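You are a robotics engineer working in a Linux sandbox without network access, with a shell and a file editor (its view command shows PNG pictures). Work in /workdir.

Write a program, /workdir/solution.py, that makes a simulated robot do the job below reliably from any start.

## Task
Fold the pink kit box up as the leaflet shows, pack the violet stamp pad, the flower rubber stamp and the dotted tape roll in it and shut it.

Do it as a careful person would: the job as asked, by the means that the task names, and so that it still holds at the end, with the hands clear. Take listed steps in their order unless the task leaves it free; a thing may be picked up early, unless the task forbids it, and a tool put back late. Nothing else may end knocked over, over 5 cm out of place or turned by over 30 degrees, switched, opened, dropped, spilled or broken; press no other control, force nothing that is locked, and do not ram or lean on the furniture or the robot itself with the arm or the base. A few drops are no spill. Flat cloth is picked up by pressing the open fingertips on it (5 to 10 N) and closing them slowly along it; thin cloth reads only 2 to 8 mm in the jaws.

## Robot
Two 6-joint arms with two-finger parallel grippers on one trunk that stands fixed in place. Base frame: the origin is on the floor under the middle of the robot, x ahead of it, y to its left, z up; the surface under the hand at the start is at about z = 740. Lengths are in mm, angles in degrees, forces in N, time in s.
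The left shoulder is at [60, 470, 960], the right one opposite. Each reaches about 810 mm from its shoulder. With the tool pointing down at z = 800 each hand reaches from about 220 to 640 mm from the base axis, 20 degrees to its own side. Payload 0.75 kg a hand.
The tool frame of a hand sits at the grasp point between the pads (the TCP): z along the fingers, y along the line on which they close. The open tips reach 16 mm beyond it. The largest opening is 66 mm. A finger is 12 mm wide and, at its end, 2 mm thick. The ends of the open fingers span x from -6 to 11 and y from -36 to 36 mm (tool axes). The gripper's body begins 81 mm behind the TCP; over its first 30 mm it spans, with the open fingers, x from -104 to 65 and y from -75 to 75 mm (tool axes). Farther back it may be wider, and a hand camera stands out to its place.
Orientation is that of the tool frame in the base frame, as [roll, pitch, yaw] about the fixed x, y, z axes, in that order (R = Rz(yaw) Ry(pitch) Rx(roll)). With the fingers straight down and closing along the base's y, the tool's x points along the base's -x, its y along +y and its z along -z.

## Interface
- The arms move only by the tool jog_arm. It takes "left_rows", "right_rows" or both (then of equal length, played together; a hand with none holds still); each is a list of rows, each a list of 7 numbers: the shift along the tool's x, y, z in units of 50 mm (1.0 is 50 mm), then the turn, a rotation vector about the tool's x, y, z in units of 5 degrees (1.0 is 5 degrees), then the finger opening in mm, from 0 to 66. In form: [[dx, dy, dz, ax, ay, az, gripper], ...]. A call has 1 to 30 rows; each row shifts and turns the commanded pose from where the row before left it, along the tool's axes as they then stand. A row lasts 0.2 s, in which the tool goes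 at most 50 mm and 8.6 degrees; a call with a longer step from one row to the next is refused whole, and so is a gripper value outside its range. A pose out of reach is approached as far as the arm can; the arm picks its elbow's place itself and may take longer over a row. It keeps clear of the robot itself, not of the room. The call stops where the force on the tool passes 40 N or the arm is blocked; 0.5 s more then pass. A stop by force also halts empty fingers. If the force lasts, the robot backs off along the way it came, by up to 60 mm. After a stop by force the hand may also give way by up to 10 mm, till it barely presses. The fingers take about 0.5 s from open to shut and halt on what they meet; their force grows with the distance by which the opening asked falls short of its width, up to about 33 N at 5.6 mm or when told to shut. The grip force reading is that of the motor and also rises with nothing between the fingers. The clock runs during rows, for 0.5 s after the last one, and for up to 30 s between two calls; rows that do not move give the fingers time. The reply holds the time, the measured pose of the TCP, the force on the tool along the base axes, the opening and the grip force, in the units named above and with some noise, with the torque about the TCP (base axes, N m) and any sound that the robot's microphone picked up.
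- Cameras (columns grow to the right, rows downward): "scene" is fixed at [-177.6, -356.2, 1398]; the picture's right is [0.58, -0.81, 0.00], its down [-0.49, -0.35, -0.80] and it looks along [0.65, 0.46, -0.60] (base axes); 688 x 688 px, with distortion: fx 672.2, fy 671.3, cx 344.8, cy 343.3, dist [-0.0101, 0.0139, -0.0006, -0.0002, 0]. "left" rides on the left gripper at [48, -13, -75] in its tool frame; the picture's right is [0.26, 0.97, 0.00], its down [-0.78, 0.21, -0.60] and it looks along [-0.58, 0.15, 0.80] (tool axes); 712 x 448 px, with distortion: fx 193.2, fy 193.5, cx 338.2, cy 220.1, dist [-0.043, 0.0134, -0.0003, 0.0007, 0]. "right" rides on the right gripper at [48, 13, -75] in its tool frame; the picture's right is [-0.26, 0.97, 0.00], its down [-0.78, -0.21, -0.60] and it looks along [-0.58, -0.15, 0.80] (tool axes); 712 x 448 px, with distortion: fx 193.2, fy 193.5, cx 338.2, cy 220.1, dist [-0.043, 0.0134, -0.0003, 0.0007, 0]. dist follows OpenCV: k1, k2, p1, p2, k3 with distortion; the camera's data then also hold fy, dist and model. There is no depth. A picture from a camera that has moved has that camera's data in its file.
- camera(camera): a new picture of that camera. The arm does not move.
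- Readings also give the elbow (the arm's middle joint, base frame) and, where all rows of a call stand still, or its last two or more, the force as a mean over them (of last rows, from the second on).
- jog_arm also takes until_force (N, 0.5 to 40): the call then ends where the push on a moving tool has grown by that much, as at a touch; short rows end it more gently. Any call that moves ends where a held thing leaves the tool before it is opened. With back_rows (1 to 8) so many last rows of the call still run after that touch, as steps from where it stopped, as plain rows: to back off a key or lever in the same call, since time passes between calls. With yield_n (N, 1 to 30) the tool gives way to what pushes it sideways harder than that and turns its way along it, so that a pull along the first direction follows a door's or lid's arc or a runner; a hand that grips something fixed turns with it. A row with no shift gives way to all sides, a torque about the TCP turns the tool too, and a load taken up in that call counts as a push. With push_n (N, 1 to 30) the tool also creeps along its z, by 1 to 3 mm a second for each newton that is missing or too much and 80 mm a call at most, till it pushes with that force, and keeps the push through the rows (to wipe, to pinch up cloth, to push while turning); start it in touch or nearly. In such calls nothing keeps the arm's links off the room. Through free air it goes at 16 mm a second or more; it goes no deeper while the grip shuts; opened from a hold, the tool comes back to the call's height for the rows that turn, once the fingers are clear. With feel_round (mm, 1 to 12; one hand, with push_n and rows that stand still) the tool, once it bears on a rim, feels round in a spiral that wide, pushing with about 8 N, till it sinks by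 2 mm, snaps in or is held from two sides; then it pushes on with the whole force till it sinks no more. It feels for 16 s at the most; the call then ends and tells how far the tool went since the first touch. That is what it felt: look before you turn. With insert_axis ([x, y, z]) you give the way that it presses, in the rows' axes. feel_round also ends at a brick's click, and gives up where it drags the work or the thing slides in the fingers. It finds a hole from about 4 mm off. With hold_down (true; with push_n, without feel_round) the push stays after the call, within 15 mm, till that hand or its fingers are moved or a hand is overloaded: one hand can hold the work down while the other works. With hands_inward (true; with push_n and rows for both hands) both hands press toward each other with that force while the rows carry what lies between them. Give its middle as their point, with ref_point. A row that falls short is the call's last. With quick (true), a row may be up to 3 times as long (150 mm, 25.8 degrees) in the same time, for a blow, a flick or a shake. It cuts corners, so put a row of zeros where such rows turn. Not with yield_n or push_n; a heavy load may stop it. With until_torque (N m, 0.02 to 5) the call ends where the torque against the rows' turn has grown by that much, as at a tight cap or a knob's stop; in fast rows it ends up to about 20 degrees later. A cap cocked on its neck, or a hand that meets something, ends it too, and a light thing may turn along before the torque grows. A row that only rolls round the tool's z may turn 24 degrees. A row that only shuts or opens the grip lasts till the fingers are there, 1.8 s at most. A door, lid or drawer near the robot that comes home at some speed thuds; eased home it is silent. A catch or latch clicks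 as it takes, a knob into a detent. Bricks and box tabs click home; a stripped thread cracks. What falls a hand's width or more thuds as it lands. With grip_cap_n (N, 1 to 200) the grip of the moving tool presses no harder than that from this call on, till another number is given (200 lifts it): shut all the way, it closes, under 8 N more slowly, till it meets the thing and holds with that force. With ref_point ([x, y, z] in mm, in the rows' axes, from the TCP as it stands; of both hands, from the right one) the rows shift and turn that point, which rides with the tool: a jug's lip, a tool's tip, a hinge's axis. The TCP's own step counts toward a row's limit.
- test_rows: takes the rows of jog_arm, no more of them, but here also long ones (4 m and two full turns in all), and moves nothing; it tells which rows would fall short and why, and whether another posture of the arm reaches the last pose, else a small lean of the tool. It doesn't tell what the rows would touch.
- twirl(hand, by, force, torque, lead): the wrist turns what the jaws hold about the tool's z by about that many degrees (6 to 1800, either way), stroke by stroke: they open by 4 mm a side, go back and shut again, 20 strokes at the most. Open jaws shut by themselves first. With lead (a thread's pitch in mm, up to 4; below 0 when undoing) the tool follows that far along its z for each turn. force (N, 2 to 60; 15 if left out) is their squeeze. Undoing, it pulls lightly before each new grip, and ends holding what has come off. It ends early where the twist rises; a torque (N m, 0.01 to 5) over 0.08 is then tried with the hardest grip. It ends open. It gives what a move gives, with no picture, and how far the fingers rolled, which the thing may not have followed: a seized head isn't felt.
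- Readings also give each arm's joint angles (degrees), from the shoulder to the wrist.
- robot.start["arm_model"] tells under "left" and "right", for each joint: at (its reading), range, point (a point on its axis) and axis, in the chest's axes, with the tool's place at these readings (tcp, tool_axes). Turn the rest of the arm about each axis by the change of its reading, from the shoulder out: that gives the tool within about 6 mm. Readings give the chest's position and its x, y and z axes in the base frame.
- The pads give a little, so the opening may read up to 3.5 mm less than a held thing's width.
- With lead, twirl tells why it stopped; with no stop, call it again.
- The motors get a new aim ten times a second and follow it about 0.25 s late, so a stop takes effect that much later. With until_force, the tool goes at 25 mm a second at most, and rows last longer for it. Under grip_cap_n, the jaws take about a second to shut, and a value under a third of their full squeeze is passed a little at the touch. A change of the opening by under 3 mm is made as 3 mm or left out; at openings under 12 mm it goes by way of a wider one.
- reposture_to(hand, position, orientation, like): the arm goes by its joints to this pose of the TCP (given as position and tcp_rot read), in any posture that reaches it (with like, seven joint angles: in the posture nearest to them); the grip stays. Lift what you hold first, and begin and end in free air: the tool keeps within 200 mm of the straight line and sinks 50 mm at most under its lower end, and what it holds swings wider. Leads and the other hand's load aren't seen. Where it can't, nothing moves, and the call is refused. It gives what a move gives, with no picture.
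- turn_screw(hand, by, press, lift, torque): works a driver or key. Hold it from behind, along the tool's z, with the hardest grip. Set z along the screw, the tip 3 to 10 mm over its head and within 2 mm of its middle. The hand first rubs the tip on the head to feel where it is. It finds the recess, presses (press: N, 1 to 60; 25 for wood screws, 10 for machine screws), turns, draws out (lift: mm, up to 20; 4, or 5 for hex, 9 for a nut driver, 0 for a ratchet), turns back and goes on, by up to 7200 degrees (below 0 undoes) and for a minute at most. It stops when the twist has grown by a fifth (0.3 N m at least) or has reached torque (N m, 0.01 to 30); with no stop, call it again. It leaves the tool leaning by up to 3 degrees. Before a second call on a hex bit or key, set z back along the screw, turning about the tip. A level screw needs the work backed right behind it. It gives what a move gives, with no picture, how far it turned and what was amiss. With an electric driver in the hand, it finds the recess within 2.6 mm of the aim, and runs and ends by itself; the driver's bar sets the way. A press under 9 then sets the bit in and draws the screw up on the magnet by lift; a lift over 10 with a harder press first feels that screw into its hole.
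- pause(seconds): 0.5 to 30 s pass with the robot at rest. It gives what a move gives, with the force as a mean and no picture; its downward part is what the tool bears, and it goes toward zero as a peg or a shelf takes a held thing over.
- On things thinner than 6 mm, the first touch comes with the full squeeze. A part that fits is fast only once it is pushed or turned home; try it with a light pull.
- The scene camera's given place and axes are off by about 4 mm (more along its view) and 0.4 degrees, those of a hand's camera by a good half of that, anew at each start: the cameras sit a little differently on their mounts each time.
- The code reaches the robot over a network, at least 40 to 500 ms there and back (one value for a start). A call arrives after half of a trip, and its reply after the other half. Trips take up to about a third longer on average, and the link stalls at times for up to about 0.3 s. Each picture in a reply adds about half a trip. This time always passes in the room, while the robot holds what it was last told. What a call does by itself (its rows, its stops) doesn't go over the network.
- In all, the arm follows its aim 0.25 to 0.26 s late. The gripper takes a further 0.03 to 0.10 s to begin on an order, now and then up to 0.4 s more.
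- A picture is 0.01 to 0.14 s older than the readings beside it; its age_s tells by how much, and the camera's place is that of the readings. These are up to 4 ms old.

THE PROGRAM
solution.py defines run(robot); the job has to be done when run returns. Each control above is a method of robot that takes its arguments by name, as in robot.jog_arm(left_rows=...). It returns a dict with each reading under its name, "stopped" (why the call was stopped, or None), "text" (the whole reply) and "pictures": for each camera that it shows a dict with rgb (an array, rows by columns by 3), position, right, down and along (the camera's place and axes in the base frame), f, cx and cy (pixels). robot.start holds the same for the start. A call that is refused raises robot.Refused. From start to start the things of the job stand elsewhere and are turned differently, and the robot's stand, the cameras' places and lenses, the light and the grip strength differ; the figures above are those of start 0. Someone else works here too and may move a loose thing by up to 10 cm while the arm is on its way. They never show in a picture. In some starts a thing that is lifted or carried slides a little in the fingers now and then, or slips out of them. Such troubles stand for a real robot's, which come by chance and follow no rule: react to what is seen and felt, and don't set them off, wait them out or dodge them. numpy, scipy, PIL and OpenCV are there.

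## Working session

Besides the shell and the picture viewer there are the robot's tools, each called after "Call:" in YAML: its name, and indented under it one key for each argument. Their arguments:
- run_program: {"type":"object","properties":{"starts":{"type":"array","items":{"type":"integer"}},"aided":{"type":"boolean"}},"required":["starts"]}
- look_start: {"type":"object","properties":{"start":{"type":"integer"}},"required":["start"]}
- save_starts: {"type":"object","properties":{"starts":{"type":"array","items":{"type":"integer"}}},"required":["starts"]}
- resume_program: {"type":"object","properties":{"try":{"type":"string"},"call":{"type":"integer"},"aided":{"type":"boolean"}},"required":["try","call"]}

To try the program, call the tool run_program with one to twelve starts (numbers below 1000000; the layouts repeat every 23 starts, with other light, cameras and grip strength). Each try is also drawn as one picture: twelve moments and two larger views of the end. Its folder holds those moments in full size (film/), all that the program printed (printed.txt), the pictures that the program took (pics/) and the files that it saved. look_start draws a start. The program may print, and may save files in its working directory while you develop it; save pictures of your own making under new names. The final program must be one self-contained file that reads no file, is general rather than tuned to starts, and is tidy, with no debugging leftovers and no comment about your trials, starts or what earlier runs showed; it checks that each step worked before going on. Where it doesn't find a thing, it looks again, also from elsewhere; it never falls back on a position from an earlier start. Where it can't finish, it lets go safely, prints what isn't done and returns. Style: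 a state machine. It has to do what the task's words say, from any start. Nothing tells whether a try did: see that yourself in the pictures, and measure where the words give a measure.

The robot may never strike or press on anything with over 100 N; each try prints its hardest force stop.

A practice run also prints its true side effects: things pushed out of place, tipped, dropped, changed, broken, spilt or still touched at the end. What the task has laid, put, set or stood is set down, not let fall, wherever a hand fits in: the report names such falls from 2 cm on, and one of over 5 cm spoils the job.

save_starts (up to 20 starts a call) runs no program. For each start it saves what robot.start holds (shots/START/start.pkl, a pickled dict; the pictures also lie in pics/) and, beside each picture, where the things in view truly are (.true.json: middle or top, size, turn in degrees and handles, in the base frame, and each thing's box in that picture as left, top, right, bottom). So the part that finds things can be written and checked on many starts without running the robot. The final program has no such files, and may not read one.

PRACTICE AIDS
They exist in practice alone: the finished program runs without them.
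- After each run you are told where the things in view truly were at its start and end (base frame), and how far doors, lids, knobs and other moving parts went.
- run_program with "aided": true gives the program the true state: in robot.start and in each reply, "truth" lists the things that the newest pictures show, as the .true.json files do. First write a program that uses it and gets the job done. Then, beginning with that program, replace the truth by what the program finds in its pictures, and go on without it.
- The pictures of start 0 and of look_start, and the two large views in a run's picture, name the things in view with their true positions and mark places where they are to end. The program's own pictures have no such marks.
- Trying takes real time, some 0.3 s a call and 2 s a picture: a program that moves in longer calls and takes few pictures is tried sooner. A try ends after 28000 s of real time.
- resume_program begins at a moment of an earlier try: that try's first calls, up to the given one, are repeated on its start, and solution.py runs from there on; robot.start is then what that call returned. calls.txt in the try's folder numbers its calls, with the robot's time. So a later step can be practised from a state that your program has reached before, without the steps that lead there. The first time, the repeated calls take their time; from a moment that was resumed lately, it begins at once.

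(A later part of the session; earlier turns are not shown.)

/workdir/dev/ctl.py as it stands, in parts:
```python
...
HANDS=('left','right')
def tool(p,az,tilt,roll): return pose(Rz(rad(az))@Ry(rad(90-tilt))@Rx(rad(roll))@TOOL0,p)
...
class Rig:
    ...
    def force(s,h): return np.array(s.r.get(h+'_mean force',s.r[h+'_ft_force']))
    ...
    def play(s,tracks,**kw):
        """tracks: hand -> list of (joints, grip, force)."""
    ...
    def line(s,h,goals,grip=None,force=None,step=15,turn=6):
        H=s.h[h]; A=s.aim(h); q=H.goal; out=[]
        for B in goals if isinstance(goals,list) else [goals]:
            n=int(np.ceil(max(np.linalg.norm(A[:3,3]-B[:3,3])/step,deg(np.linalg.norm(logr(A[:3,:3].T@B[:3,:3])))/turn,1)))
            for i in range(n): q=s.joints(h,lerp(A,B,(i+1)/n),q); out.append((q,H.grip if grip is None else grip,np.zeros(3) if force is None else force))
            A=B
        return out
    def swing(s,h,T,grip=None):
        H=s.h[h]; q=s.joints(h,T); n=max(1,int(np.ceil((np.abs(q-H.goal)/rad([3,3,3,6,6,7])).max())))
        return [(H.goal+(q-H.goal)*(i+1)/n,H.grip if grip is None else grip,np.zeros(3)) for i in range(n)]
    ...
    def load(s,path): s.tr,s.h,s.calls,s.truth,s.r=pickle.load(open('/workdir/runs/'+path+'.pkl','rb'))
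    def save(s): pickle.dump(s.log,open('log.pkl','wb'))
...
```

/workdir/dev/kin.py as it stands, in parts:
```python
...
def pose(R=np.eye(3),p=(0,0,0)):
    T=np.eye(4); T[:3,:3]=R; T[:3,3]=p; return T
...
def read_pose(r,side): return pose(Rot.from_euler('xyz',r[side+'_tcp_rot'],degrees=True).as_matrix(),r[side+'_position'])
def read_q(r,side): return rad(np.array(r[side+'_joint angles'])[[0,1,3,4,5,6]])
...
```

```bash
cd /workdir; cat dev/ctl.py; cat solution.py; cat lib.py mont.py
```

```text
from track import *
import os
np.set_printoptions(precision=1,suppress=True,linewidth=200)
KP=np.array([55,165,105,10,25,10.]); DEAD=rad([.25,.55,.55,.3,.2,.35])
HANDS=('left','right')
def tool(p,az,tilt,roll): return pose(Rz(rad(az))@Ry(rad(90-tilt))@Rx(rad(roll))@TOOL0,p)
def at(R,p,point): return pose(R,np.asarray(p,float)-R@np.asarray(point,float))
class Hand:
    def __init__(s,name,r):
        s.name=name; s.cmd=read_pose(r,name); s.goal=read_q(r,name); s.way=np.zeros(6); s.bias=np.zeros(6); s.grip=float(np.clip(r[name+'_gripper_width'],0,66)); s.force=np.zeros(3)
class Rig:
    def __init__(s,robot):
        s.robot=robot; s.r=robot.start; s.tr=Tracker(); s.h={h:Hand(h,s.r) for h in HANDS}; s.truth={}; s.log=[]; s.calls=0; s.nviews=0
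    def q(s,h):
        q=read_q(s.r,h); p=ik(h,read_pose(s.r,h),q); return p if p is not None and np.abs(p-q).max()<.005 else q
    def now(s,h): return s.tr.true_pose(h,read_q(s.r,h),read_pose(s.r,h))
    def aim(s,h): return fk(h,s.h[h].goal+s.tr.offsets(h))
    def force(s,h): return np.array(s.r.get(h+'_mean force',s.r[h+'_ft_force']))
    def joints(s,h,T,near=None):
        o=s.tr.offsets(h); q=ik(h,T,(s.h[h].goal if near is None else near)+o)
        if q is None: raise ValueError(f'{h} cannot reach {T[:3,3]}')
        return q-o
    def play(s,tracks,**kw):
        """tracks: hand -> list of (joints, grip, force)."""
        n=max(len(t) for t in tracks.values()); rows={}
        for h,t in tracks.items():
            H=s.h[h]; out=[]
            for q,g,F in list(t)+[t[-1]]*(n-len(t)):
                d=q-H.goal; H.way=np.where(np.abs(d)>rad(.03),np.sign(d),H.way); H.goal=q; H.grip=g; H.force=np.asarray(F,float)
                Jv=jac(h,q); Jv=Jv[:3]+np.cross(Jv[3:].T,fk(h,q)[:3,2]*16).T
                out.append((fk(h,q+DEAD*H.way+H.bias+Jv.T@H.force/1000/KP),g))
            rows[h]=out
        seq=[]; prev={h:s.h[h].cmd for h in rows}
        for i in range(n):
            k=1
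            for h in rows:
                D=inv(prev[h])@rows[h][i][0]; k=max(k,int(np.linalg.norm(D[:3,3])/49)+1,int(deg(np.linalg.norm(logr(D[:3,:3])))/8.4)+1)
            for j in range(k): seq.append({h:(lerp(prev[h],rows[h][i][0],(j+1)/k),rows[h][i][1]) for h in rows})
            prev={h:rows[h][i][0] for h in rows}
        for i in range(0,len(seq),30):
            args={}
            for h in rows:
                H=s.h[h]; args[h+'_rows']=[]
                for st in seq[i:i+30]:
                    T,g=st[h]; D=inv(H.cmd)@T; H.cmd=T; args[h+'_rows'].append([*map(float,D[:3,3]/50),*map(float,deg(logr(D[:3,:3]))/5),float(g)])
            s.r=s.robot.jog_arm(**args,**kw); s.calls+=1
            s.log.append(dict(r={k:v for k,v in s.r.items() if k not in('pictures','truth')},h={h:dict(s.h[h].__dict__) for h in HANDS}))
            for k,v in s.r.items():
                if 'sound' in k or 'hear' in k: print('   SOUND',s.calls,k,v)
            if s.r['stopped']:
                print('   STOPPED',s.calls,s.r['stopped'])
                for h in rows: H=s.h[h]; H.cmd=read_pose(s.r,h); H.goal=s.q(h); H.bias[:]=0; H.way[:]=0
                return False
        return True
    def line(s,h,goals,grip=None,force=None,step=15,turn=6):
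        H=s.h[h]; A=s.aim(h); q=H.goal; out=[]
        for B in goals if isinstance(goals,list) else [goals]:
            n=int(np.ceil(max(np.linalg.norm(A[:3,3]-B[:3,3])/step,deg(np.linalg.norm(logr(A[:3,:3].T@B[:3,:3])))/turn,1)))
            for i in range(n): q=s.joints(h,lerp(A,B,(i+1)/n),q); out.append((q,H.grip if grip is None else grip,np.zeros(3) if force is None else force))
            A=B
        return out
    def swing(s,h,T,grip=None):
        H=s.h[h]; q=s.joints(h,T); n=max(1,int(np.ceil((np.abs(q-H.goal)/rad([3,3,3,6,6,7])).max())))
        return [(H.goal+(q-H.goal)*(i+1)/n,H.grip if grip is None else grip,np.zeros(3)) for i in range(n)]
    def go(s,h,goals,**kw): return s.play({h:s.line(h,goals,**kw)})
    def miss(s,h,point=(0,0,16)): return app(s.now(h),point)-app(s.aim(h),point)
    def settle(s,h,tol=.7,tries=4):
        H=s.h[h]
        for _ in range(tries):
            e=H.goal-s.q(h)
            if np.linalg.norm(s.miss(h))<tol and np.abs(e).max()<rad(.6): return True
            H.bias=H.bias+e*.8; H.way=np.where(np.abs(e)>rad(.06),np.sign(e),H.way)
            s.play({h:[(H.goal,H.grip,H.force)]})
        return False
    def look(s,c,track=True,**kw):
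        r=s.robot.camera(camera=c); s.calls+=1; v=View(c,r['pictures'][c],s.r); s.nviews+=1
        for t in r.get('truth',[]): s.truth[t['name'].replace('pink kit box ','')]=t
        s.log.append(dict(cam=c,pic=v.pic,truth=r.get('truth'),r={k:v for k,v in s.r.items() if k not in('pictures','truth')},x=s.tr.x.copy(),P=s.tr.P.copy(),call=s.calls))
        if track:
            s.tr.update([v],**kw); cv2.imwrite(f'v{s.calls:04d}_{c}.jpg',overlay(s.tr,v))
        return v
    def mark(s,name):
        pickle.dump((s.tr,s.h,s.calls,s.truth,s.r),open(f'mark_{name}.pkl','wb')); print('MARK',name,'call',s.calls,'time',s.r['time'])
    def load(s,path): s.tr,s.h,s.calls,s.truth,s.r=pickle.load(open('/workdir/runs/'+path+'.pkl','rb'))
    def save(s): pickle.dump(s.log,open('log.pkl','wb'))
    def B(s): return s.tr.box()
    def now_ang(s): return {k:t['now'] for k,t in s.truth.items() if abs(t.get('now',0))>.4}
PARK={'left':tool([280,400,1020],-20,0,0),'right':tool([280,-400,1020],20,0,0)}
def calibrate(g):
    g.play({h:g.swing(h,PARK[h]) for h in HANDS})
    v=g.look('scene',track=False); b=g.truth['pink kit box']; g.tr.x[BOX:BOX+2]=b['centre'][:2]; g.tr.x[BOX+5]=rad(b['yaw']); g.tr.update([v])
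    for h,sg in (('left',1),('right',-1)):
        for p,az,tilt,roll in [([340,110*sg+40,940],-50*sg,0,0),([400,30*sg+40,880],-60*sg,25,50*sg),([330,40+60*sg,870],-80*sg,20,-50*sg),([420,100*sg+20,860],-30*sg,10,0)]:
            g.play({h:g.swing(h,tool(p,az,tilt,roll))}); m=g.miss(h); g.settle(h,tries=1); v=g.look(h,fingers=True); print(h,v.good,v.found,m,g.miss(h))
        g.play({h:g.swing(h,PARK[h])})
import sys; sys.path.insert(0,'/workdir/dev')
import ctl
from ctl import *
def run(robot):
    g=Rig(robot); ctl.DEAD[:]=0
    try: work(g)
    finally: g.save()
def work(g):
    for P in ([300,300,900,0],[420,200,860,10],[480,170,830,40]):
        g.play({h:g.swing(h,tool([P[0],P[1]*s,P[2]],-45*s,P[3],0)) for h,s in (('left',1),('right',-1))})
        q0={h:g.h[h].goal.copy() for h in HANDS}; g.log[-1]['tag']='start'
        for a in (2,1.6,1.2,.8,.4,0,-.4,-1.2,-2,-1.6,-1.2,-.8,-.4,0,.4,1.2,2):
            g.play({h:[(q0[h]+rad(a)*np.array([1,1,-1,1,1,1]),66,np.zeros(3))]*4 for h in HANDS}); g.log[-1]['tag']=a
import json,pickle,numpy as np,cv2
def project(cam,P):
    P=np.asarray(P,float); d=P-np.asarray(cam['position'])
    x=d@np.asarray(cam['right']); y=d@np.asarray(cam['down']); z=d@np.asarray(cam['along'])
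    z=np.where(z<1,np.nan,z)
    x=x/z;y=y/z;k1,k2,p1,p2,k3=cam['dist']; r2=x*x+y*y
    f=1+k1*r2+k2*r2*r2+k3*r2**3
    xd=x*f+2*p1*x*y+p2*(r2+2*x*x); yd=y*f+p1*(r2+2*y*y)+2*p2*x*y
    return np.stack([cam['f']*xd+cam['cx'],cam['fy']*yd+cam['cy']],-1)
def truth(s):
    T={}
    for c in ['scene','left','right']:
        for t in json.load(open(f'/workdir/shots/{s}/pics/000_{c}.true.json'))['things']: T[t['name']]=t
    return T
def start(s): return pickle.load(open(f'/workdir/shots/{s}/start.pkl','rb'))
def boxpose(T):
    b=T['pink kit box']; c=np.array(b['centre']); y=np.radians(b['yaw'])
    if 'pink kit box lid' in T and 'pink kit box wall top' in T:
        d=np.array(T['pink kit box lid']['centre'])-T['pink kit box wall top']['centre']
        y=np.arctan2(-d[0],d[1])
    return c,y
import sys,glob,cv2,numpy as np
# mont.py cols width files...
cols=int(sys.argv[1]); w=int(sys.argv[2]); ims=[]
for f in sys.argv[3:]:
    im=cv2.imread(f); h=int(w*448/712); k=min(w/im.shape[1],h/im.shape[0]); im=cv2.resize(im,None,fx=k,fy=k,interpolation=cv2.INTER_AREA if k<1 else cv2.INTER_CUBIC)
    if f.endswith('png'): im=(255*(im/255.)**.75).astype(np.uint8)
    c=np.zeros((h,w,3),np.uint8); c[:im.shape[0],:im.shape[1]]=im[:h,:w]; cv2.putText(c,f.split('/')[-1][:-4],(3,h-5),0,.5,(0,255,255),1); ims.append(c)
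while len(ims)%cols: ims.append(0*ims[0])
cv2.imwrite('/workdir/tmp/v.png',np.vstack([np.hstack(ims[i:i+cols]) for i in range(0,len(ims),cols)]))
```

View /workdir/start0/pics/000_scene.png

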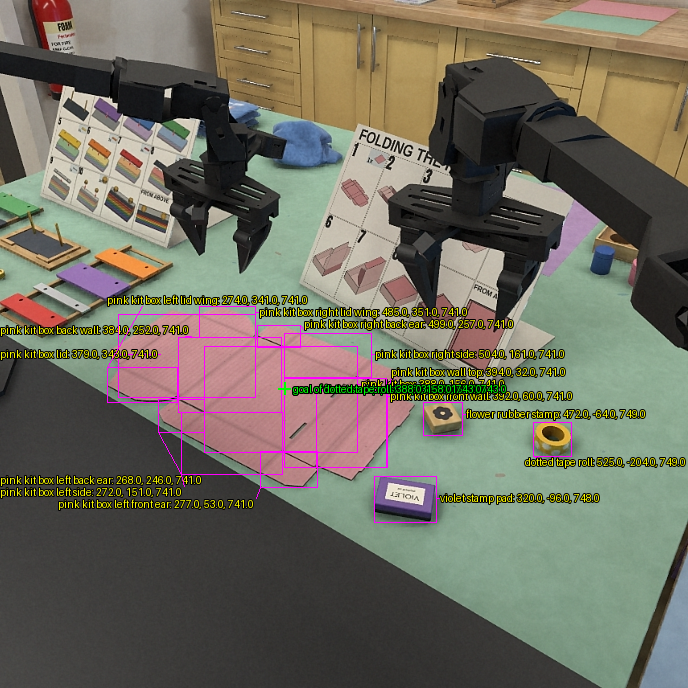

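```bash
cd /workdir; ls runs/006_start14 runs/006_start14/film | head -60; ls tmp pics; cat shots/14/pics/000_scene.true.json | head -c 3000
```

```text
runs/006_start14:
calls.txt
film
film.png
log.pkl
mark_cal.pkl
mark_hold.pkl
pics
printed.txt
solution.py
v0004_left.jpg
v0007_left.jpg
v0010_left.jpg
v0013_left.jpg
v0017_right.jpg
v0020_right.jpg
v0023_right.jpg
v0026_right.jpg
v0034_left.jpg
v0047_left.jpg

runs/006_start14/film:
00_0s.png
01_5s.png
02_12s.png
03_17s.png
04_26s.png
05_31s.png
06_39s.png
07_48s.png
08_54s.png
09_59s.png
10_65s.png
11_70s.png
pics:

tmp:
a.py
b.py
blank.png
blank_raw.png
c.py
cal.pkl
d.py
e.py
f.py
g.py
h.py
i.py
j.py
k.py
l.py
leaf2.png
leaf4.png
leaf5.png
leaf7.png
m.py
m0.png
m1.png
n.py
v.png
v14.png
v4.png
{"time_s": 0.0, "things": [{"name": "pink kit box", "centre": [384.0, 52.0, 741.0], "size": [183.0, 143.0, 3.0], "yaw": 2.0, "tilt": 0, "foot_top_z": [740.0, 743.0], "box": [228, 328, 330, 454]}, {"name": "violet stamp pad", "centre": [471.0, -300.0, 748.0], "size": [70.0, 46.0, 17.0], "yaw": -111.0, "tilt": 0, "foot_top_z": [740.0, 757.0], "box": [487, 306, 542, 351]}, {"name": "pink kit box inside", "top": [384.0, 54.0, 743.0], "size": [156.0, 106.0], "yaw": 2.0}, {"name": "flower rubber stamp", "centre": [364.0, -185.0, 749.0], "size": [42.0, 42.0, 19.0], "yaw": 26.0, "tilt": 0, "foot_top_z": [740.0, 759.0], "box": [424, 379, 464, 418]}, {"name": "dotted tape roll", "centre": [495.0, -175.0, 749.0], "size": [45.0, 45.0, 18.0], "yaw": -4.0, "tilt": 0, "foot_top_z": [740.0, 758.0], "box": [414, 298, 447, 331]}, {"name": "pink kit box left side", "centre": [268.0, 48.0, 741.0], "moves": "turns", "axis": [-0.03, 1.0, 0.0], "pivot": [293.0, 49.0, 741.0], "now": 0.0, "shut_open": [90.0, 0.0], "box": [230, 449, 330, 489]}, {"name":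 "pink kit box left back ear", "centre": [265.0, 144.0, 741.0], "handles": [[274.0, 165.0, 741.0]], "moves": "turns", "axis": [1.0, 0.03, 0.0], "pivot": [265.0, 116.0, 741.0], "now": 0.0, "shut_open": [90.0, 0.0], "box": [189, 456, 231, 489]}, {"name": "pink kit box back wall", "centre": [381.0, 148.0, 741.0], "moves": "turns", "axis": [1.0, 0.03, 0.0], "pivot": [382.0, 124.0, 741.0], "now": -0.0, "shut_open": [90.0, 0.0], "box": [192, 359, 229, 456]}, {"name": "pink kit box inner wall", "centre": [390.0, -99.0, 741.0], "handles": [[390.0, -116.0, 741.0]], "moves": "turns", "axis": [-1.0, -0.03, 0.0], "pivot": [389.0, -75.0, 741.0], "now": -0.0, "shut_open": [90.0, 0.0], "box": [363, 328, 404, 445]}, {"name": "pink kit box left front ear", "centre": [272.0, -49.0, 741.0], "handles": [[282.0, -72.0, 741.0]], "moves": "turns", "axis": [-1.0, -0.03, 0.0], "pivot": [270.0, -20.0, 741.0], "now": -0.0, "shut_open": [90.0, 0.0], "box": [328, 449, 372, 482]}, {"name": "pink kit box wall top", "centre": [389.0, -72.0, 741.0], "moves": "turns", "axis": [-1.0, -0.03, 0.0], "pivot": [389.0, -68.0, 741.0], "now": -0.0, "shut_open": [90.0, 0.0], "box": [358, 328, 370, 445]}, {"name": "pink kit box left lid wing", "centre": [272.0, 239.0, 741.0], "handles": [[257.0, 249.0, 741.0]], "moves": "turns", "axis": [-0.03, 1.0, 0.0], "pivot": [291.0, 236.0, 741.0], "now": 0.0, "shut_open": [90.0, 0.0], "box": [103, 453, 189, 486]}, {"name": "pink kit box front wall", "centre": [388.0, -44.0, 741.0], "moves": "turns", "axis": [-1.0, -0.03, 0.0], "pivot": [387.0, -20.0, 741.0], "now": -0.0, "shut_open": [90.0, 0.0], "box": [325, 326, 366, 449]}, {"name": "pink kit box lid", "centre": [378.0, 239.0, 741.0], "moves": "turns", "axis": [1.0, 0.03, 0.0], "pivot": [380.0, 173.0, 741.0], "now": -0.0, "shut_open":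 [90.0, 0.0], "box": [97, 348, 195, 458]}, {"name": "pink kit box right side", "centre": [500.0, 56.0, 741.0], "moves": "turns", "axis": [0.03, -
```

```bash
cd /workdir; cat tmp/n.py; python3 - <<'E'
import pickle
L=pickle.load(open('runs/009_start14/log.pkl','rb'))
print(L[3]['r']['text']); print(L[3]['r'].keys())
E
cat runs/006_start14/solution.py; cat runs/008_start14/solution.py
```

```text
import sys; sys.path[:0]=['/workdir','/workdir/dev']
from model import *
import lib
# platform front edge: strongest dark boundary along x for trial heights
for s in [0,1,3,9,10,12,14,16,17,18,19,21,22,11]:
    cam=lib.start(s)['pictures']['scene']; C=cam_pose(cam); f=cam['rgb'].astype(np.float32); sat=(f.max(-1)-f.min(-1))/(f.sum(-1)+30)*300+f.mean(-1)*.3
    xs=np.arange(140,240,1.); ys=np.arange(-250,400,10.); X,Y=np.meshgrid(xs,ys); out=[]
    for z in (770,790,810,830):
        uv=project(cam,C,np.stack([X,Y,0*X+z],-1)).astype(np.float32); p=cv2.remap(sat,uv[...,0],uv[...,1],cv2.INTER_LINEAR)
        d=np.clip(np.abs(p[:,3:]-p[:,:-3]),0,8).mean(0); j=np.where(d>.6*d.max())[0][0]; out.append(xs[j]+2)
    print(s,cam['position'],out)
time: 9.3
left_position: [293.5, 288.5, 898.3]
left_tcp_rot: [-178.3, -1.3, 135.4]
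left_ft_force: [1.9, -2.8, -1.8]
left_mean force: [1.78, -2.67, -1.04]
left_wrist_torque: [0.03, 0.11, 0.12]
left_gripper_width: 65.9
left_gripper_force: 0.0
left_joint angles: [36.9, -1.8, 0.0, 124.9, 1.7, 58.5, -8.6]
left_elbow: [100.2, 440.0, 1262.1]
right_position: [295.7, -288.7, 898.5]
right_tcp_rot: [178.4, -0.9, -135.9]
right_ft_force: [2.8, 4.5, -0.1]
right_mean force: [3.47, 3.76, -0.73]
right_wrist_torque: [-0.03, 0.12, -0.11]
right_gripper_width: 65.9
right_gripper_force: 0.0
right_joint angles: [36.6, -1.9, 0.0, 124.9, 1.7, 58.1, -8.5]
right_elbow: [100.1, -440.1, 1262.3]
left joints allow a turn about the tool's z of: [160.0, -180.0]
right joints allow a turn about the tool's z of: [180.0, -160.0]
chest position: [-0.0, 0.0, 959.8]
chest axes: [[1.0, 0.0, 0.0], [0.0, 1.0, 0.0], [0.0, 0.0, 1.0]]
dict_keys(['stopped', 'text', 'time', 'left_position', 'left_tcp_rot', 'left_ft_force', 'left_mean force', 'left_wrist_torque', 'left_gripper_width', 'left_gripper_force', 'left_joint angles', 'left_elbow', 'right_position', 'right_tcp_rot', 'right_ft_force', 'right_mean force', 'right_wrist_torque', 'right_gripper_width', 'right_gripper_force', 'right_joint angles', 'right_elbow', "left joints allow a turn about the tool's z of", "right joints allow a turn about the tool's z of", 'chest position', 'chest axes'])
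import sys; sys.path.insert(0,'/workdir/dev')
from ctl import *
def run(robot):
    g=Rig(robot)
    try: work(g)
    finally: g.save()
def work(g):
    calibrate(g); g.mark('cal')
    B=g.B(); W=lambda *p: app(B,p); Rb=B[:3,:3]
    R=Rb@frame([0,-.5,-.866],[1,0,0]); tip=[3,0,16]
    g.play({'left':g.swing('left',at(R,W(-10,35,60),tip))})
    g.go('left',at(R,W(-10,35,12),tip)); print(g.miss('left')); g.settle('left'); g.look('left')
    for z in (8,6,5,4,3,2,1):
        g.go('left',at(R,W(-10,35,z),tip)); print(z,app(inv(B)@g.now('left'),tip),g.force('left'))
    for f in (2,4,6,8,10):
        g.go('left',at(R,W(-10,35,3),tip),force=[0,0,-f]); print('F',f,app(inv(B)@g.now('left'),tip),g.force('left'))
    g.look('left',shake=5); g.mark('hold')
    R=Rb@Rx(rad(38))@Ry(rad(10))@frame([0,0,-1],[-1,0,0]); tip=[8,-33,16]; h='right'
    g.play({h:g.swing(h,at(R,W(147,-15,80),tip))})
    g.go(h,at(R,W(147,-15,12),tip)); print(g.miss(h)); g.settle(h); g.look(h)
    g.go(h,at(R,W(146,-15,-1.4),tip),step=4,force=[0,0,-1]); print(app(inv(B)@g.now(h),tip),g.force(h)); g.look(h)
    g.mark('edge')
    for a in (0,0,4,8,14,22,32,45,60,75,90):
        d=np.array([np.cos(rad(a)),0,np.sin(rad(a))]); p=np.array([91.5,-15,-1.4])+49.5*d
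        g.go(h,at(R,W(*p),tip),step=4,force=Rb@(-3*d)); g.look(h,track=False); print(a,app(inv(B)@g.now(h),tip),g.force(h),g.now_ang(),g.truth['pink kit box']['centre'])
    g.mark('up')
    g.go(h,at(R,W(160,-15,60),tip)); g.look(h,track=False); print(g.now_ang())
    g.look('scene',track=False); print(g.now_ang())
import sys; sys.path.insert(0,'/workdir/dev')
from ctl import *
def run(robot):
    g=Rig(robot)
    try: work(g)
    finally: g.save()
def work(g):
    g.load('006_start14/mark_hold')
    B=g.B(); W=lambda *p: app(B,p); Rb=B[:3,:3]
    R=Rb@Ry(rad(12))@Rx(rad(45))@frame([0,0,-1],[-1,0,0]); tip=[10,-33,16]; h='right'; y=-55
    P=lambda: app(inv(B)@g.now(h),tip)
    g.play({h:g.swing(h,at(R,W(147,y,60),tip))})
    g.go(h,at(R,W(147,y,12),tip)); print(g.miss(h)); g.settle(h); g.tr.slipped(2,1); g.look(h); B=g.B()
    for z in (6,3,1,-1,-3,-5):
        g.go(h,at(R,W(147,y,z),tip)); print('z',z,P(),g.force(h))
    g.mark('edge')
    for x in (144,141,138,134,130,125,120):
        g.go(h,at(R,W(x,y,-5),tip)); print('x',x,P(),g.force(h))
    g.look(h,track=False); g.mark('push')
    for a in (4,8,14,22,32,45,60,75,90):
        d=np.array([np.cos(rad(a)),0,np.sin(rad(a))]); p=np.array([91.5,y,-1.4])+49.5*d
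        g.go(h,at(R,W(*p),tip),step=4,force=Rb@(-2.5*d)); g.look(h,track=False); print(a,P(),g.force(h),g.now_ang(),g.truth['pink kit box']['centre'])
    g.mark('up')
    g.go(h,at(R,W(160,y,60),tip)); g.look(h,track=False); print(g.now_ang())
    g.look('scene',track=False); print(g.now_ang())
```

```bash
cd /workdir; cat > tmp/a.py <<'E'
import sys; sys.path[:0]=['/workdir/dev']
from ctl import *
np.set_printoptions(precision=2,suppress=True,linewidth=200)
for run in ('009_start14',):
  L=pickle.load(open(f'runs/{run}/log.pkl','rb'))
  for h in HANDS:
    E=[];T=[];T2=[];tags=[]
    for l in L:
        if 'tag' not in l or l['tag']=='start': continue
        r=l['r']; q=ik(h,read_pose(r,h),read_q(r,h)); c=ik(h,l['h'][h]['cmd'],q)
        Tq,P,A=fk(h,q,True); F=np.array(r.get(h+'_mean force',r[h+'_ft_force'])); M=np.array(r[h+'_wrist_torque'])
        tw=np.cross(A,P[3]-P)@F/1000; J=jac(h,q); full=J[:3].T@F/1000+J[3:].T@M
        E.append(deg(c-q)); T.append(np.r_[tw[:3],A[3:]@M]); T2.append(full); tags.append(l['tag'])
    E,T,T2=map(np.array,(E,T,T2))
    for i in list(range(17,34)): print(h,tags[i],E[i],T[i],T2[i])
E
python3 tmp/a.py
```

```text
left 2 [ 0.15  0.37 -0.57 -0.48 -0.05  0.4 ] [-0.37 -1.1   1.43 -0.03 -0.02 -0.04] [-0.24  0.76  3.3  -0.22  1.86 -0.04]
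left 1.6 [-0.25 -0.02 -0.16 -0.85 -0.07  0.09] [ 0.32 -0.22  0.14  0.07  0.08  0.11] [0.26 0.11 0.47 0.18 0.33 0.11]
left 1.2 [-0.32 -0.41  0.22 -0.57 -0.01  0.08] [ 0.4   0.89 -0.6  -0.02 -0.05  0.04] [ 0.32 -0.15 -1.64  0.14 -1.04  0.04]
left 0.8 [-0.14 -0.76  0.25 -0.99 -0.11  0.38] [ 0.42  1.72 -1.1   0.04  0.13  0.09] [ 0.26 -0.01 -2.83  0.22 -1.73  0.09]
left 0.4 [-0.12 -0.95  0.39 -1.16 -0.15  0.36] [ 0.35  1.86 -1.25  0.11  0.17  0.11] [ 0.19 -0.04 -3.14  0.28 -1.89  0.11]
left 0 [-0.28 -0.92  0.37 -0.64 -0.14  0.27] [ 0.43  1.93 -1.06  0.   -0.07  0.05] [ 0.33 -0.05 -3.04  0.18 -1.97  0.05]
left -0.4 [-0.28 -1.    0.54 -0.82 -0.3   0.21] [ 0.41  1.9  -1.13  0.11  0.12  0.1 ] [ 0.29  0.06 -2.97  0.28 -1.84  0.1 ]
left -1.2 [-0.13 -0.73  0.09 -0.47 -0.03  0.35] [-0.06  1.95 -1.12 -0.    0.15 -0.06] [-0.03  0.16 -2.91 -0.01 -1.8  -0.06]
left -2 [-0.28 -0.84  0.27 -0.85 -0.1  -0.02] [ 0.33  2.02 -1.05  0.15  0.12  0.15] [ 0.2   0.23 -2.84  0.27 -1.79  0.15]
left -1.6 [ 0.13 -0.5  -0.06 -0.72 -0.07  0.39] [ 0.07  1.08  0.1  -0.   -0.07  0.01] [ 0.06  0.6  -0.39  0.02 -0.49  0.01]
left -1.2 [ 0.28 -0.04 -0.5  -0.34  0.1   0.56] [-0.33  0.3   0.79 -0.11 -0.09 -0.09] [-0.27  0.79  1.29 -0.23  0.49 -0.09]
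left -0.8 [ 0.31  0.31 -0.61 -0.76  0.02  0.66] [-0.41 -1.02  1.42 -0.06 -0.1  -0.09] [-0.31  0.67  3.11 -0.23  1.69 -0.09]
left -0.4 [ 0.42  0.37 -0.64 -0.81  0.02  0.79] [-0.3  -1.08  1.39 -0.08 -0.02 -0.07] [-0.21  0.69  3.16 -0.21  1.77 -0.07]
left 0 [ 0.32  0.46 -0.76 -0.84  0.09  0.79] [-0.2  -1.1   1.38 -0.1  -0.1  -0.09] [-0.08  0.6   3.08 -0.21  1.69 -0.09]
left 0.4 [ 0.38  0.45 -0.71 -0.68  0.02  0.52] [-0.38 -1.04  1.53 -0.13 -0.06 -0.15] [-0.19  0.81  3.39 -0.31  1.85 -0.15]
left 1.2 [ 0.28  0.52 -0.84 -0.6   0.2   0.8 ] [-0.37 -1.01  1.5  -0.11 -0.1  -0.15] [-0.16  0.76  3.28 -0.29  1.78 -0.15]
left 2 [ 0.17  0.6  -0.94 -0.29  0.31  0.41] [-0.17 -1.05  1.53 -0.12 -0.05 -0.11] [ 0.04  0.84  3.42 -0.24  1.89 -0.11]
right 2 [ 0.04  0.46 -0.54  0.48  0.12  0.06] [-0.16 -1.03  1.29 -0.1  -0.11 -0.07] [-0.04  0.58  2.89 -0.2   1.6  -0.07]
right 1.6 [-0.26  0.04 -0.16  0.04 -0.14 -0.21] [ 0.28 -0.53  0.55  0.11  0.12  0.1 ] [0.26 0.37 1.45 0.2  0.9  0.1 ]
right 1.2 [-0.09 -0.38  0.32 -0.37 -0.42 -0.04] [ 0.28  0.48 -0.31  0.15  0.17  0.15] [ 0.14  0.12 -0.67  0.26 -0.35  0.15]
right 0.8 [-0.14 -0.73  0.38 -0.51 -0.22  0.35] [ 0.29  1.62 -0.99  0.1   0.14  0.1 ] [ 0.14  0.05 -2.56  0.23 -1.57  0.1 ]
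right 0.4 [-0.12 -0.92  0.51 -0.53 -0.31  0.22] [ 0.26  2.13 -0.85  0.11  0.06  0.11] [ 0.11  0.37 -2.62  0.23 -1.77  0.11]
right 0 [-0.06 -0.89  0.49 -0.34 -0.36  0.08] [ 0.11  1.95 -1.05  0.08  0.19  0.08] [-0.01  0.22 -2.78  0.14 -1.73  0.08]
right -0.4 [-0.18 -0.98  0.66 -0.23 -0.46  0.3 ] [ 0.18  2.06 -0.99  0.1   0.16  0.07] [ 0.09  0.31 -2.73  0.17 -1.74  0.07]
right -1.2 [-0.22 -0.96  0.58 -0.12 -0.34 -0.08] [ 0.18  1.92 -1.05  0.08  0.14  0.09] [ 0.09  0.17 -2.8   0.16 -1.74  0.09]
right -2 [-0.15 -0.93  0.43 -0.52 -0.31  0.27] [ 0.22  2.02 -0.78  0.1   0.07  0.11] [ 0.13  0.43 -2.37  0.19 -1.59  0.11]
right -1.6 [ 0.1  -0.52  0.03  0.21  0.1  -0.3 ] [-0.21  1.33 -0.1   0.01 -0.09 -0.05] [-0.17  0.53 -0.91 -0.07 -0.81 -0.05]
right -1.2 [ 0.38 -0.12 -0.29 -0.39  0.05  0.2 ] [-0.13  0.36  1.07  0.01 -0.12  0.07] [-0.21  1.06  1.77 -0.05  0.7   0.07]
right -0.8 [ 0.37  0.29 -0.57 -0.2   0.19  0.63] [-0.28 -0.38  1.22 -0.15 -0.11 -0.16] [-0.14  0.81  2.41 -0.27  1.19 -0.16]
right -0.4 [ 0.25  0.4  -0.43 -0.02  0.09  0.67] [-0.37 -1.1   1.22 -0.15 -0.11 -0.11] [-0.28  0.44  2.76 -0.3   1.53 -0.11]
right 0 [ 0.19  0.52 -0.54  0.15  0.24  0.18] [-0.32 -0.98  0.98 -0.11 -0.03 -0.14] [-0.19  0.36  2.33 -0.24  1.35 -0.14]
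right 0.4 [ 0.42  0.29 -0.24 -0.39 -0.16  0.76] [-0.21 -1.11  1.27 -0.06 -0.14 -0.04] [-0.13  0.46  2.84 -0.17  1.57 -0.04]
right 1.2 [ 0.25  0.62 -0.65  0.03  0.29  0.25] [-0.22 -1.15  1.08 -0.14  0.   -0.14] [-0.04  0.41  2.64 -0.25  1.56 -0.14]
right 2 [ 0.21  0.48 -0.55 -0.25  0.16  0.12] [-0.2  -1.14  1.23 -0.06 -0.1   0.01] [-0.14  0.48  2.86 -0.17  1.62  0.01]
```

```bash
cd /workdir; cat > solution.py <<'E'
import sys; sys.path.insert(0,'/workdir/dev')
import ctl
from ctl import *
def run(robot):
    g=Rig(robot); ctl.DEAD[:]=0
    try: work(g)
    finally: g.save()
def work(g):
    h='right'; H=g.h[h]; Z=np.zeros(3)
    T=tool([330,-290,850],20,15,0); e=Rot.from_matrix(T[:3,:3]).as_euler('xyz',degrees=True)
    g.r=g.robot.reposture_to(hand=h,position=list(map(float,T[:3,3])),orientation=list(map(float,e))); print(g.r['text'][:200])
    H.cmd=T; H.goal=ik(h,T,read_q(g.r,h))
    def mv(p,tag,rot=np.eye(3)):
        g.play({h:g.line(h,pose(rot@T[:3,:3],p),grip=0,step=8)}); g.play({h:[(H.goal,0,Z)]*3}); g.log[-1]['tag']=tag
    p=np.array([330,-290,0.])
    for d in ([0,0,850],[10,0,850],[-10,0,850],[0,10,850],[0,-10,850],[0,0,800]): mv(p+d,'free')
    for z in range(780,690,-10):
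        mv(p+[0,0,z],'down')
        if g.force(h)[2]>20: break
    for d in ([8,0,0],[16,0,0],[0,0,0],[-8,0,0],[-16,0,0],[0,0,0],[0,10,0],[0,20,0],[0,30,0],[0,0,0],[0,-10,0],[0,-20,0],[0,-30,0],[0,0,0]): mv(p+[0,0,z]+d,'side')
    for a in (2,4,-2,-4): mv(p+[0,0,z],'turn',Rz(rad(a)))
    mv(p+[0,0,850],'free')
E
cat > tmp/a.py <<'E'
import sys; sys.path[:0]=['/workdir/dev']
from ctl import *
np.set_printoptions(precision=2,suppress=True,linewidth=200)
L=pickle.load(open(f'runs/{sys.argv[1]}/log.pkl','rb')); h='right'
for l in L:
    if 'tag' not in l: continue
    r=l['r']; q=ik(h,read_pose(r,h),read_q(r,h)); c=ik(h,l['h'][h]['cmd'],q)
    Tq,P,A=fk(h,q,True); F=np.array(r.get(h+'_mean force',r[h+'_ft_force'])); M=np.array(r[h+'_wrist_torque'])
    J=jac(h,q); full=J[:3].T@F/1000+J[3:].T@M;tw=np.cross(A,P[3]-P)@F/1000
    print(l['tag'],np.round(l['h'][h]['cmd'][:3,3]-Tq[:3,3],1),F.round(1),deg(c-q),full)
E
```

```text
(no output)
```

Call:
run_program:
  starts: [14]

```text
start 14: the program ran to its end; ended at 97 s after 69 calls; force stops 24, the hardest at 73 N; side effects: none; picture: runs/010_start14/film.png
truly, at the start (base frame, mm): pink kit box middle [384.0, 52.0, 741.0], turned 2.0 degrees; violet stamp pad middle [471.0, -300.0, 748.0], turned -111.0 degrees; pink kit box inside top [384.0, 54.0, 743.0], turned 2.0 degrees; flower rubber stamp middle [364.0, -185.0, 749.0], turned 26.0 degrees; dotted tape roll middle [495.0, -175.0, 749.0], turned -4.0 degrees; pink kit box left side middle [268.0, 48.0, 741.0], turned to 0.0 degrees (shut 90.0, open 0.0); pink kit box left back ear middle [265.0, 144.0, 741.0], turned to 0.0 degrees (shut 90.0, open 0.0); pink kit box back wall middle [381.0, 148.0, 741.0], turned to -0.0 degrees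 (shut 90.0, open 0.0); pink kit box inner wall middle [390.0, -99.0, 741.0], turned to -0.0 degrees (shut 90.0, open 0.0); pink kit box left front ear middle [272.0, -49.0, 741.0], turned to -0.0 degrees (shut 90.0, open 0.0); pink kit box wall top middle [389.0, -72.0, 741.0], turned to -0.0 degrees (shut 90.0, open 0.0); pink kit box left lid wing middle [272.0, 239.0, 741.0], turned to 0.0 degrees (shut 90.0, open 0.0); pink kit box front wall middle [388.0, -44.0, 741.0], turned to -0.0 degrees (shut 90.0, open 0.0); pink kit box lid middle [378.0, 239.0, 741.0], turned to -0.0 degrees (shut 90.0, open 0.0); pink kit box right side middle [500.0, 56.0, 741.0], turned to 0.0 degrees (shut 90.0, open 0.0); pink kit box right back ear middle [497.0, 152.0, 741.0], turned to 0.0 degrees (shut 90.0, open 0.0)
truly, at the end (base frame, mm): pink kit box middle [384.0, 52.0, 741.0], turned 2.0 degrees; violet stamp pad middle [471.0, -300.0, 748.0], turned -111.0 degrees; pink kit box inside top [384.0, 54.0, 743.0], turned 2.0 degrees; flower rubber stamp middle [364.0, -185.0, 749.0], turned 26.0 degrees; dotted tape roll middle [495.0, -175.0, 749.0], turned -4.0 degrees; pink kit box inner wall middle [390.0, -99.0, 741.0], turned to -0.0 degrees (shut 90.0, open 0.0); pink kit box wall top middle [389.0, -72.0, 741.0], turned to -0.0 degrees (shut 90.0, open 0.0); pink kit box left front ear middle [272.0, -49.0, 741.0], turned to -0.0 degrees (shut 90.0, open 0.0); pink kit box front wall middle [388.0, -44.0, 741.0], turned to -0.0 degrees (shut 90.0, open 0.0); pink kit box left side middle [268.0, 48.0, 741.0], turned to 0.0 degrees (shut 90.0, open 0.0); pink kit box left back ear middle [265.0, 144.0, 741.0], turned to 0.0 degrees (shut 90.0, open 0.0); pink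 kit box right front ear middle [504.0, -41.0, 741.0], turned to -0.0 degrees (shut 90.0, open 0.0); pink kit box back wall middle [381.0, 148.0, 741.0], turned to -0.0 degrees (shut 90.0, open 0.0); pink kit box left lid wing middle [272.0, 239.0, 741.0], turned to 0.0 degrees (shut 90.0, open 0.0); pink kit box lid middle [378.0, 239.0, 741.0], turned to -0.0 degrees (shut 90.0, open 0.0); pink kit box right side middle [500.0, 56.0, 741.0], turned to 0.0 degrees (shut 90.0, open 0.0)
truly, parts that move: pink kit box left side turns from 90 (shut) to 0 (open) degrees: 0 at the start, 0 to 0 on the way, 0 at the end; pink kit box left back ear turns from 90 (shut) to 0 (open) degrees: 0 at the start, 0 to 0 on the way, 0 at the end; pink kit box back wall turns from 90 (shut) to 0 (open) degrees: -0 at the start, -0 to -0 on the way, -0 at the end; pink kit box inner wall turns from 90 (shut) to 0 (open) degrees: -0 at the start, -0 to -0 on the way, -0 at the end; pink kit box left front ear turns from 90 (shut) to 0 (open) degrees: -0 at the start, -0 to -0 on the way, -0 at the end; pink kit box wall top turns from 90 (shut) to 0 (open) degrees: -0 at the start, -0 to -0 on the way, -0 at the end; pink kit box left lid wing turns from 90 (shut) to 0 (open) degrees: 0 at the start, 0 to 0 on the way, 0 at the end; pink kit box front wall turns from 90 (shut) to 0 (open) degrees: -0 at the start, -0 to -0 on the way, -0 at the end
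stop); the commanded pose is now the measured one
   STOPPED 39 stopped in row 4 (right hand): the force on the tool passed its limit at 60 N (the readings are from after the stop); the commanded pose is now the measured one
   STOPPED 41 stopped in row 4 (right hand): the force on the tool passed its limit at 58 N (the readings are from after the stop); the commanded pose is now the measured one
   STOPPED 43 stopped in row 4 (right hand): the force on the tool passed its limit at 52 N (the readings are from after the stop); the commanded pose is now the measured one
   STOPPED 45 stopped in row 4 (right hand): the force on the tool passed its limit at 46 N (the readings are from after the stop); the commanded pose is now the measured one
   STOPPED 47 stopped in row 3 (right hand): the force on the tool passed its limit at 47 N (the readings are from after the stop); the commanded pose is now the measured one
   STOPPED 49 stopped in row 3 (right hand): the force on the tool passed its limit at 51 N (the readings are from after the stop); the commanded pose is now the measured one
   STOPPED 51 stopped in row 3 (right hand): the force on the tool passed its limit at 50 N (the readings are from after the stop); the commanded pose is now the measured one
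   STOPPED 53 stopped in row 3 (right hand): the force on the tool passed its limit at 49 N (the readings are from after the stop); the commanded pose is now the measured one
   STOPPED 55 stopped in row 4 (right hand): the force on the tool passed its limit at 48 N (the readings are from after the stop); the commanded pose is now the measured one
   STOPPED 57 stopped in row 3 (right hand): the force on the tool passed its limit at 61 N (the readings are from after the stop); the commanded pose is now the measured one
   STOPPED 59 stopped in row 4 (right hand): the force on the tool passed its limit at 61 N (the readings are from after the stop); the commanded pose is now the measured one
   STOPPED 61 stopped in row 4 (right hand): the force on the tool passed its limit at 49 N (the readings are from after the stop); the commanded pose is now the measured one
   STOPPED 63 stopped in row 4 (right hand): the force on the tool passed its limit at 54 N (the readings are from after the stop); the commanded pose is now the measured one
   STOPPED 65 stopped in row 4 (right hand): the force on the tool passed its limit at 50 N (the readings are from after the stop); the commanded pose is now the measured one
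```

```bash
cd /workdir; python3 tmp/a.py $(ls runs | tail -1)
```

```text
free [3.4 1.1 6.7] [ 3.6  4.8 -3. ] [-0.05 -1.13  0.01 -0.58 -0.33  0.58] [ 0.6   0.41 -1.52  0.12 -0.9   0.01]
free [6.1 2.9 5.2] [-5.4 -3.5  1. ] [-0.04 -0.25 -0.81 -0.55 -0.08  0.67] [-0.02  0.35  2.33  0.14  1.12  0.04]
free [2.  3.1 6.4] [ 6.2  3.3 -2.7] [ 0.3  -1.09 -0.03 -0.32 -0.29  0.58] [-0.24  0.21 -2.03 -0.15 -1.02 -0.01]
free [4.6 4.9 5. ] [-4.1 -4.7  1.3] [ 0.33 -0.2  -0.85 -0.47 -0.    0.74] [-0.48  0.19  2.1  -0.07  1.06 -0.01]
free [3.  0.7 6.3] [ 5.1  4.9 -3. ] [-0.17 -1.11  0.01 -0.16 -0.22  0.2 ] [ 0.37  0.28 -2.    0.09 -1.09  0.05]
free [1.1 3.  2.1] [ 1.2 -0.6  3.8] [ 0.44 -0.25 -0.1  -0.79 -0.28  1.15] [-0.33 -1.18 -0.93 -0.12 -0.12 -0.03]
down [0.3 1.9 0.9] [ 2.  -0.2  3.9] [ 0.29 -0.11  0.   -0.61 -0.25  0.86] [-0.38 -1.39 -1.29 -0.14 -0.24 -0.03]
down [0.7 2.1 0.6] [1.9 0.3 4. ] [ 0.28 -0.01 -0.09 -0.76 -0.26  1.  ] [-0.29 -1.51 -1.4  -0.07 -0.31  0.01]
down [0.7 2.4 0.3] [ 1.  -0.2  7.2] [ 0.34  0.07 -0.13 -1.22 -0.25  1.63] [-0.25 -2.18 -1.28 -0.08 -0.09 -0.02]
down [-0.1 -0.1 -0. ] [-3.3 -2.3  2.6] [-0.   -0.01  0.03 -0.03 -0.02  0.03] [-0.06  0.06  1.53  0.03  0.72 -0.01]
down [-0.  -0.  -0.1] [-2.5 -1.3  5.4] [ 0.    0.02 -0.   -0.05 -0.02  0.05] [ 0.09 -1.16  0.4   0.02  0.26 -0.  ]
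down [0. 0. 0.] [-3.1 -1.1  3.9] [ 0.  0.  0. -0. -0.  0.] [ 0.25 -0.61  0.81  0.07  0.29  0.  ]
down [-0.3  0.   0.2] [-4.2 -1.4  4.8] [ 0.03 -0.06  0.    0.47  0.09 -0.43] [ 0.41 -0.65  1.19  0.08  0.34 -0.03]
down [0.  0.2 0.2] [-3.5 -2.3  2. ] [ 0.06 -0.03  0.04 -0.54 -0.05  0.34] [0.02 0.11 1.53 0.12 0.45 0.04]
down [0.2 0.2 0.2] [-3.7 -1.   4.9] [ 0.04 -0.01 -0.04 -0.23  0.03  0.35] [ 0.39 -0.8   0.88  0.07  0.26 -0.01]
side [-0.   0.  -0.1] [-3.4 -0.8  4.6] [ 0.    0.02 -0.   -0.08 -0.01  0.08] [ 0.36 -0.76  0.77  0.11  0.19  0.03]
side [ 0.2  0.1 -0.4] [ 2.3  2.1 -4.1] [ 0.11  0.13 -0.05 -0.91  0.1   1.08] [ 0.12  0.79 -0.67 -0.04 -0.25 -0.01]
side [ 0.   0.1 -0.1] [-3.5 -1.1  3.8] [ 0.02  0.03 -0.01 -0.06 -0.    0.08] [ 0.27 -0.42  1.06  0.14  0.24  0.04]
side [-0.3  0.2 -0.1] [-2.3 -1.   2. ] [ 0.05  0.   -0.01  0.37  0.01 -0.44] [ 0.17 -0.12  0.83  0.03  0.15 -0.04]
side [ 0.4 -0.3 -0.1] [ 3.9  3.4 -4.7] [-0.    0.04 -0.01 -0.61  0.09  0.29] [ 0.14  0.47 -1.62 -0.08 -0.4   0.02]
side [-0.6 -0.7 -0.7] [ 2.   1.9 -0.2] [ 0.28  0.16 -0.11  1.04  0.62 -0.42] [ 0.07 -0.43 -1.19 -0.06 -0.13  0.01]
side [1.2 0.5 0.2] [ 2.7  3.2 -4.3] [-0.01  0.06 -0.12 -1.    0.04  1.04] [ 0.32  0.57 -1.18 -0.07 -0.36 -0.01]
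side [-0.   0.1 -0.1] [-3.7 -1.8  5.2] [-0.05  0.01  0.01 -0.18 -0.13  0.13] [ 0.17 -0.74  1.11  0.09  0.21  0.01]
side [ 0.1 -0.1 -0.2] [-3.9 -1.8  4.7] [-0.06  0.04 -0.06  0.55 -0.03 -0.5 ] [ 0.18 -0.58  1.23  0.1   0.22  0.01]
side [-0.3 -0.2  0. ] [-2.6 -0.6  2.2] [-0.06 -0.04  0.04  0.48 -0.07 -0.44] [ 0.27 -0.18  0.78  0.06  0.1   0.  ]
side [ 0.   0.  -0.1] [-3.4 -2.3  3.3] [ 0.05  0.03 -0.02 -0.06  0.08  0.01] [ 0.   -0.16  1.41  0.1   0.19  0.  ]
side [0.  0.1 0. ] [-3.4 -2.   3.8] [-0.06 -0.01  0.01 -0.19 -0.12  0.13] [ 0.11 -0.4   1.22  0.05  0.12 -0.03]
side [-0.2 -0.3 -0. ] [-3.2 -1.3  5.5] [-0.07 -0.03 -0.04  1.59 -0.08 -1.52] [ 0.18 -0.92  0.79  0.06  0.12  0.  ]
side [-0.2 -0.3 -0. ] [-1.4  0.1  1.6] [ 0.09 -0.    0.07 -0.49  0.15  0.91] [ 0.23 -0.27  0.23  0.02 -0.03  0.  ]
turn [0.8 0.4 0.1] [ 3.6  3.2 -4.4] [-0.03  0.05 -0.03 -1.87  0.01  1.95] [ 0.14  0.41 -1.55 -0.08 -0.09  0.01]
turn [-0.3 -0.1  0.1] [-3.3 -3.   4.1] [ 0.02 -0.06  0.04  0.53  0.   -0.61] [-0.19 -0.32  1.48  0.06  0.11 -0.02]
turn [ 0.1 -0.  -0.1] [-3.  -1.   3.8] [ 0.1   0.04 -0.06  0.68  0.16 -0.22] [ 0.09 -0.59  0.76  0.19  0.04  0.15]
turn [0.5 0.1 0. ] [-3.2 -0.4  3.4] [ 0.01  0.04 -0.11  0.72  0.06 -0.55] [ 0.31 -0.51  0.73  0.16 -0.12  0.12]
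free [3.9 2.2 6.1] [-1.2  0.4 -5.6] [ 0.14 -0.74 -0.42 -0.75  0.06  1.19] [ 0.4   1.79  1.61  0.09  0.27 -0.07]
```

```bash
cd /workdir; head -c 900 runs/010_start14/printed.txt; cat > tmp/b.py <<'E'
import sys; sys.path[:0]=['/workdir/dev']
from ctl import *
L=pickle.load(open(f'runs/010_start14/log.pkl','rb')); h='right'
for l in L[10:24]:
    r=l['r']; print(r['time'],l['h'][h]['cmd'][:3,3],r[h+'_position'],r[h+'_ft_force'],(r['stopped'] or '')[:90])
E
python3 tmp/b.py
```

```text
time: 2.1
left_position: [279.0, 76.6, 1044.2]
left_tcp_rot: [178.7, -0.8, 179.8]
left_ft_force: [-3.9, 5.3, -3.7]
left_wrist_torque: [-0.09, -0.05, 0.03]
left_gripper_width: 65.9
left_gripper_force: 
   STOPPED 19 stopped in row 2 (right hand): the force on the tool passed its limit at 47 N (the readings are from after the stop); the commanded pose is now the measured one
   STOPPED 21 stopped in row 3 (right hand): the force on the tool passed its limit at 60 N (the readings are from after the stop); the commanded pose is now the measured one
   STOPPED 23 stopped in row 3 (right hand): the force on the tool passed its limit at 49 N (the readings are from after the stop); the commanded pose is now the measured one
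   STOPPED 25 stopped in row 3 (right hand): the force on the tool passed its limit at 65 N (the readings are from after the stop); the commanded pose is now the measured one17.3 [ 330. -290.  800.] [329.7, -292.8, 799.2] [2.2, -0.1, 3.6] 
18.6 [ 330. -290.  800.] [328.9, -293.0, 797.9] [0.8, -0.8, 3.0] 
20.0 [ 330. -290.  780.] [329.8, -291.9, 779.4] [1.8, -0.2, 3.3] 
21.3 [ 330. -290.  780.] [329.7, -291.9, 779.1] [1.7, -0.1, 4.3] 
22.4 [ 330. -290.  770.] [329.5, -292.1, 769.6] [1.9, 0.5, 4.2] 
23.8 [ 330. -290.  770.] [329.3, -292.1, 769.4] [2.1, 0.2, 3.7] 
24.9 [ 330. -290.  760.] [329.3, -292.4, 759.8] [0.5, 0.0, 6.9] 
26.3 [ 330. -290.  760.] [329.3, -292.4, 759.7] [1.3, -0.9, 6.2] 
27.7 [ 330. -290.  750.] [329.9, -293.9, 760.2] [-3.7, -2.4, 3.7] stopped in row 2 (right hand): the force on the tool passed its limit at 47 N (the reading
29.1 [ 329.9 -293.9  760.2] [330.0, -293.8, 760.2] [-2.5, -2.4, 3.1] 
30.4 [ 330. -290.  740.] [329.2, -293.1, 759.7] [-2.6, -1.0, 6.3] stopped in row 3 (right hand): the force on the tool passed its limit at 60 N (the reading
31.8 [ 329.2 -293.1  759.7] [329.2, -293.1, 759.8] [-3.6, -0.5, 5.7] 
33.0 [ 330. -290.  730.] [328.7, -292.7, 759.7] [-2.9, -1.0, 5.1] stopped in row 3 (right hand): the force on the tool passed its limit at 49 N (the reading
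34.4 [ 328.7 -292.7  759.7] [328.7, -292.7, 759.7] [-3.3, -0.7, 4.2] 
```

```bash
cd /workdir; cat > solution.py <<'E'
import sys; sys.path.insert(0,'/workdir/dev')
import ctl
from ctl import *
def run(robot):
    g=Rig(robot); ctl.DEAD[:]=0
    try: work(g)
    finally: g.save()
def work(g):
    h='right'; H=g.h[h]; Z=np.zeros(3)
    T=tool([330,-290,850],20,5,0); g.play({h:g.swing(h,T)})
    def mv(p,tag,rot=np.eye(3)):
        g.play({h:g.line(h,pose(rot@T[:3,:3],p),grip=0,step=4)+[]}); g.play({h:[(H.goal,0,Z)]*2}); g.log[-1]['tag']=tag
    p=np.array([330,-290,0.])
    for z in [780,770]+list(range(766,730,-2)):
        mv(p+[0,0,z],'down')
        if g.force(h)[2]>22: break
    u=Rz(rad(35))
    for d in ([4,0,0],[8,0,0],[12,0,0],[0,0,0],[-4,0,0],[-8,0,0],[-12,0,0],[0,0,0],[0,10,0],[0,20,0],[0,30,0],[0,0,0],[0,-10,0],[0,-20,0],[0,-30,0],[0,0,0]): mv(p+[0,0,z]+u@d,'side')
    mv(p+[0,0,850],'free')
E
```

```text
(no output)
```

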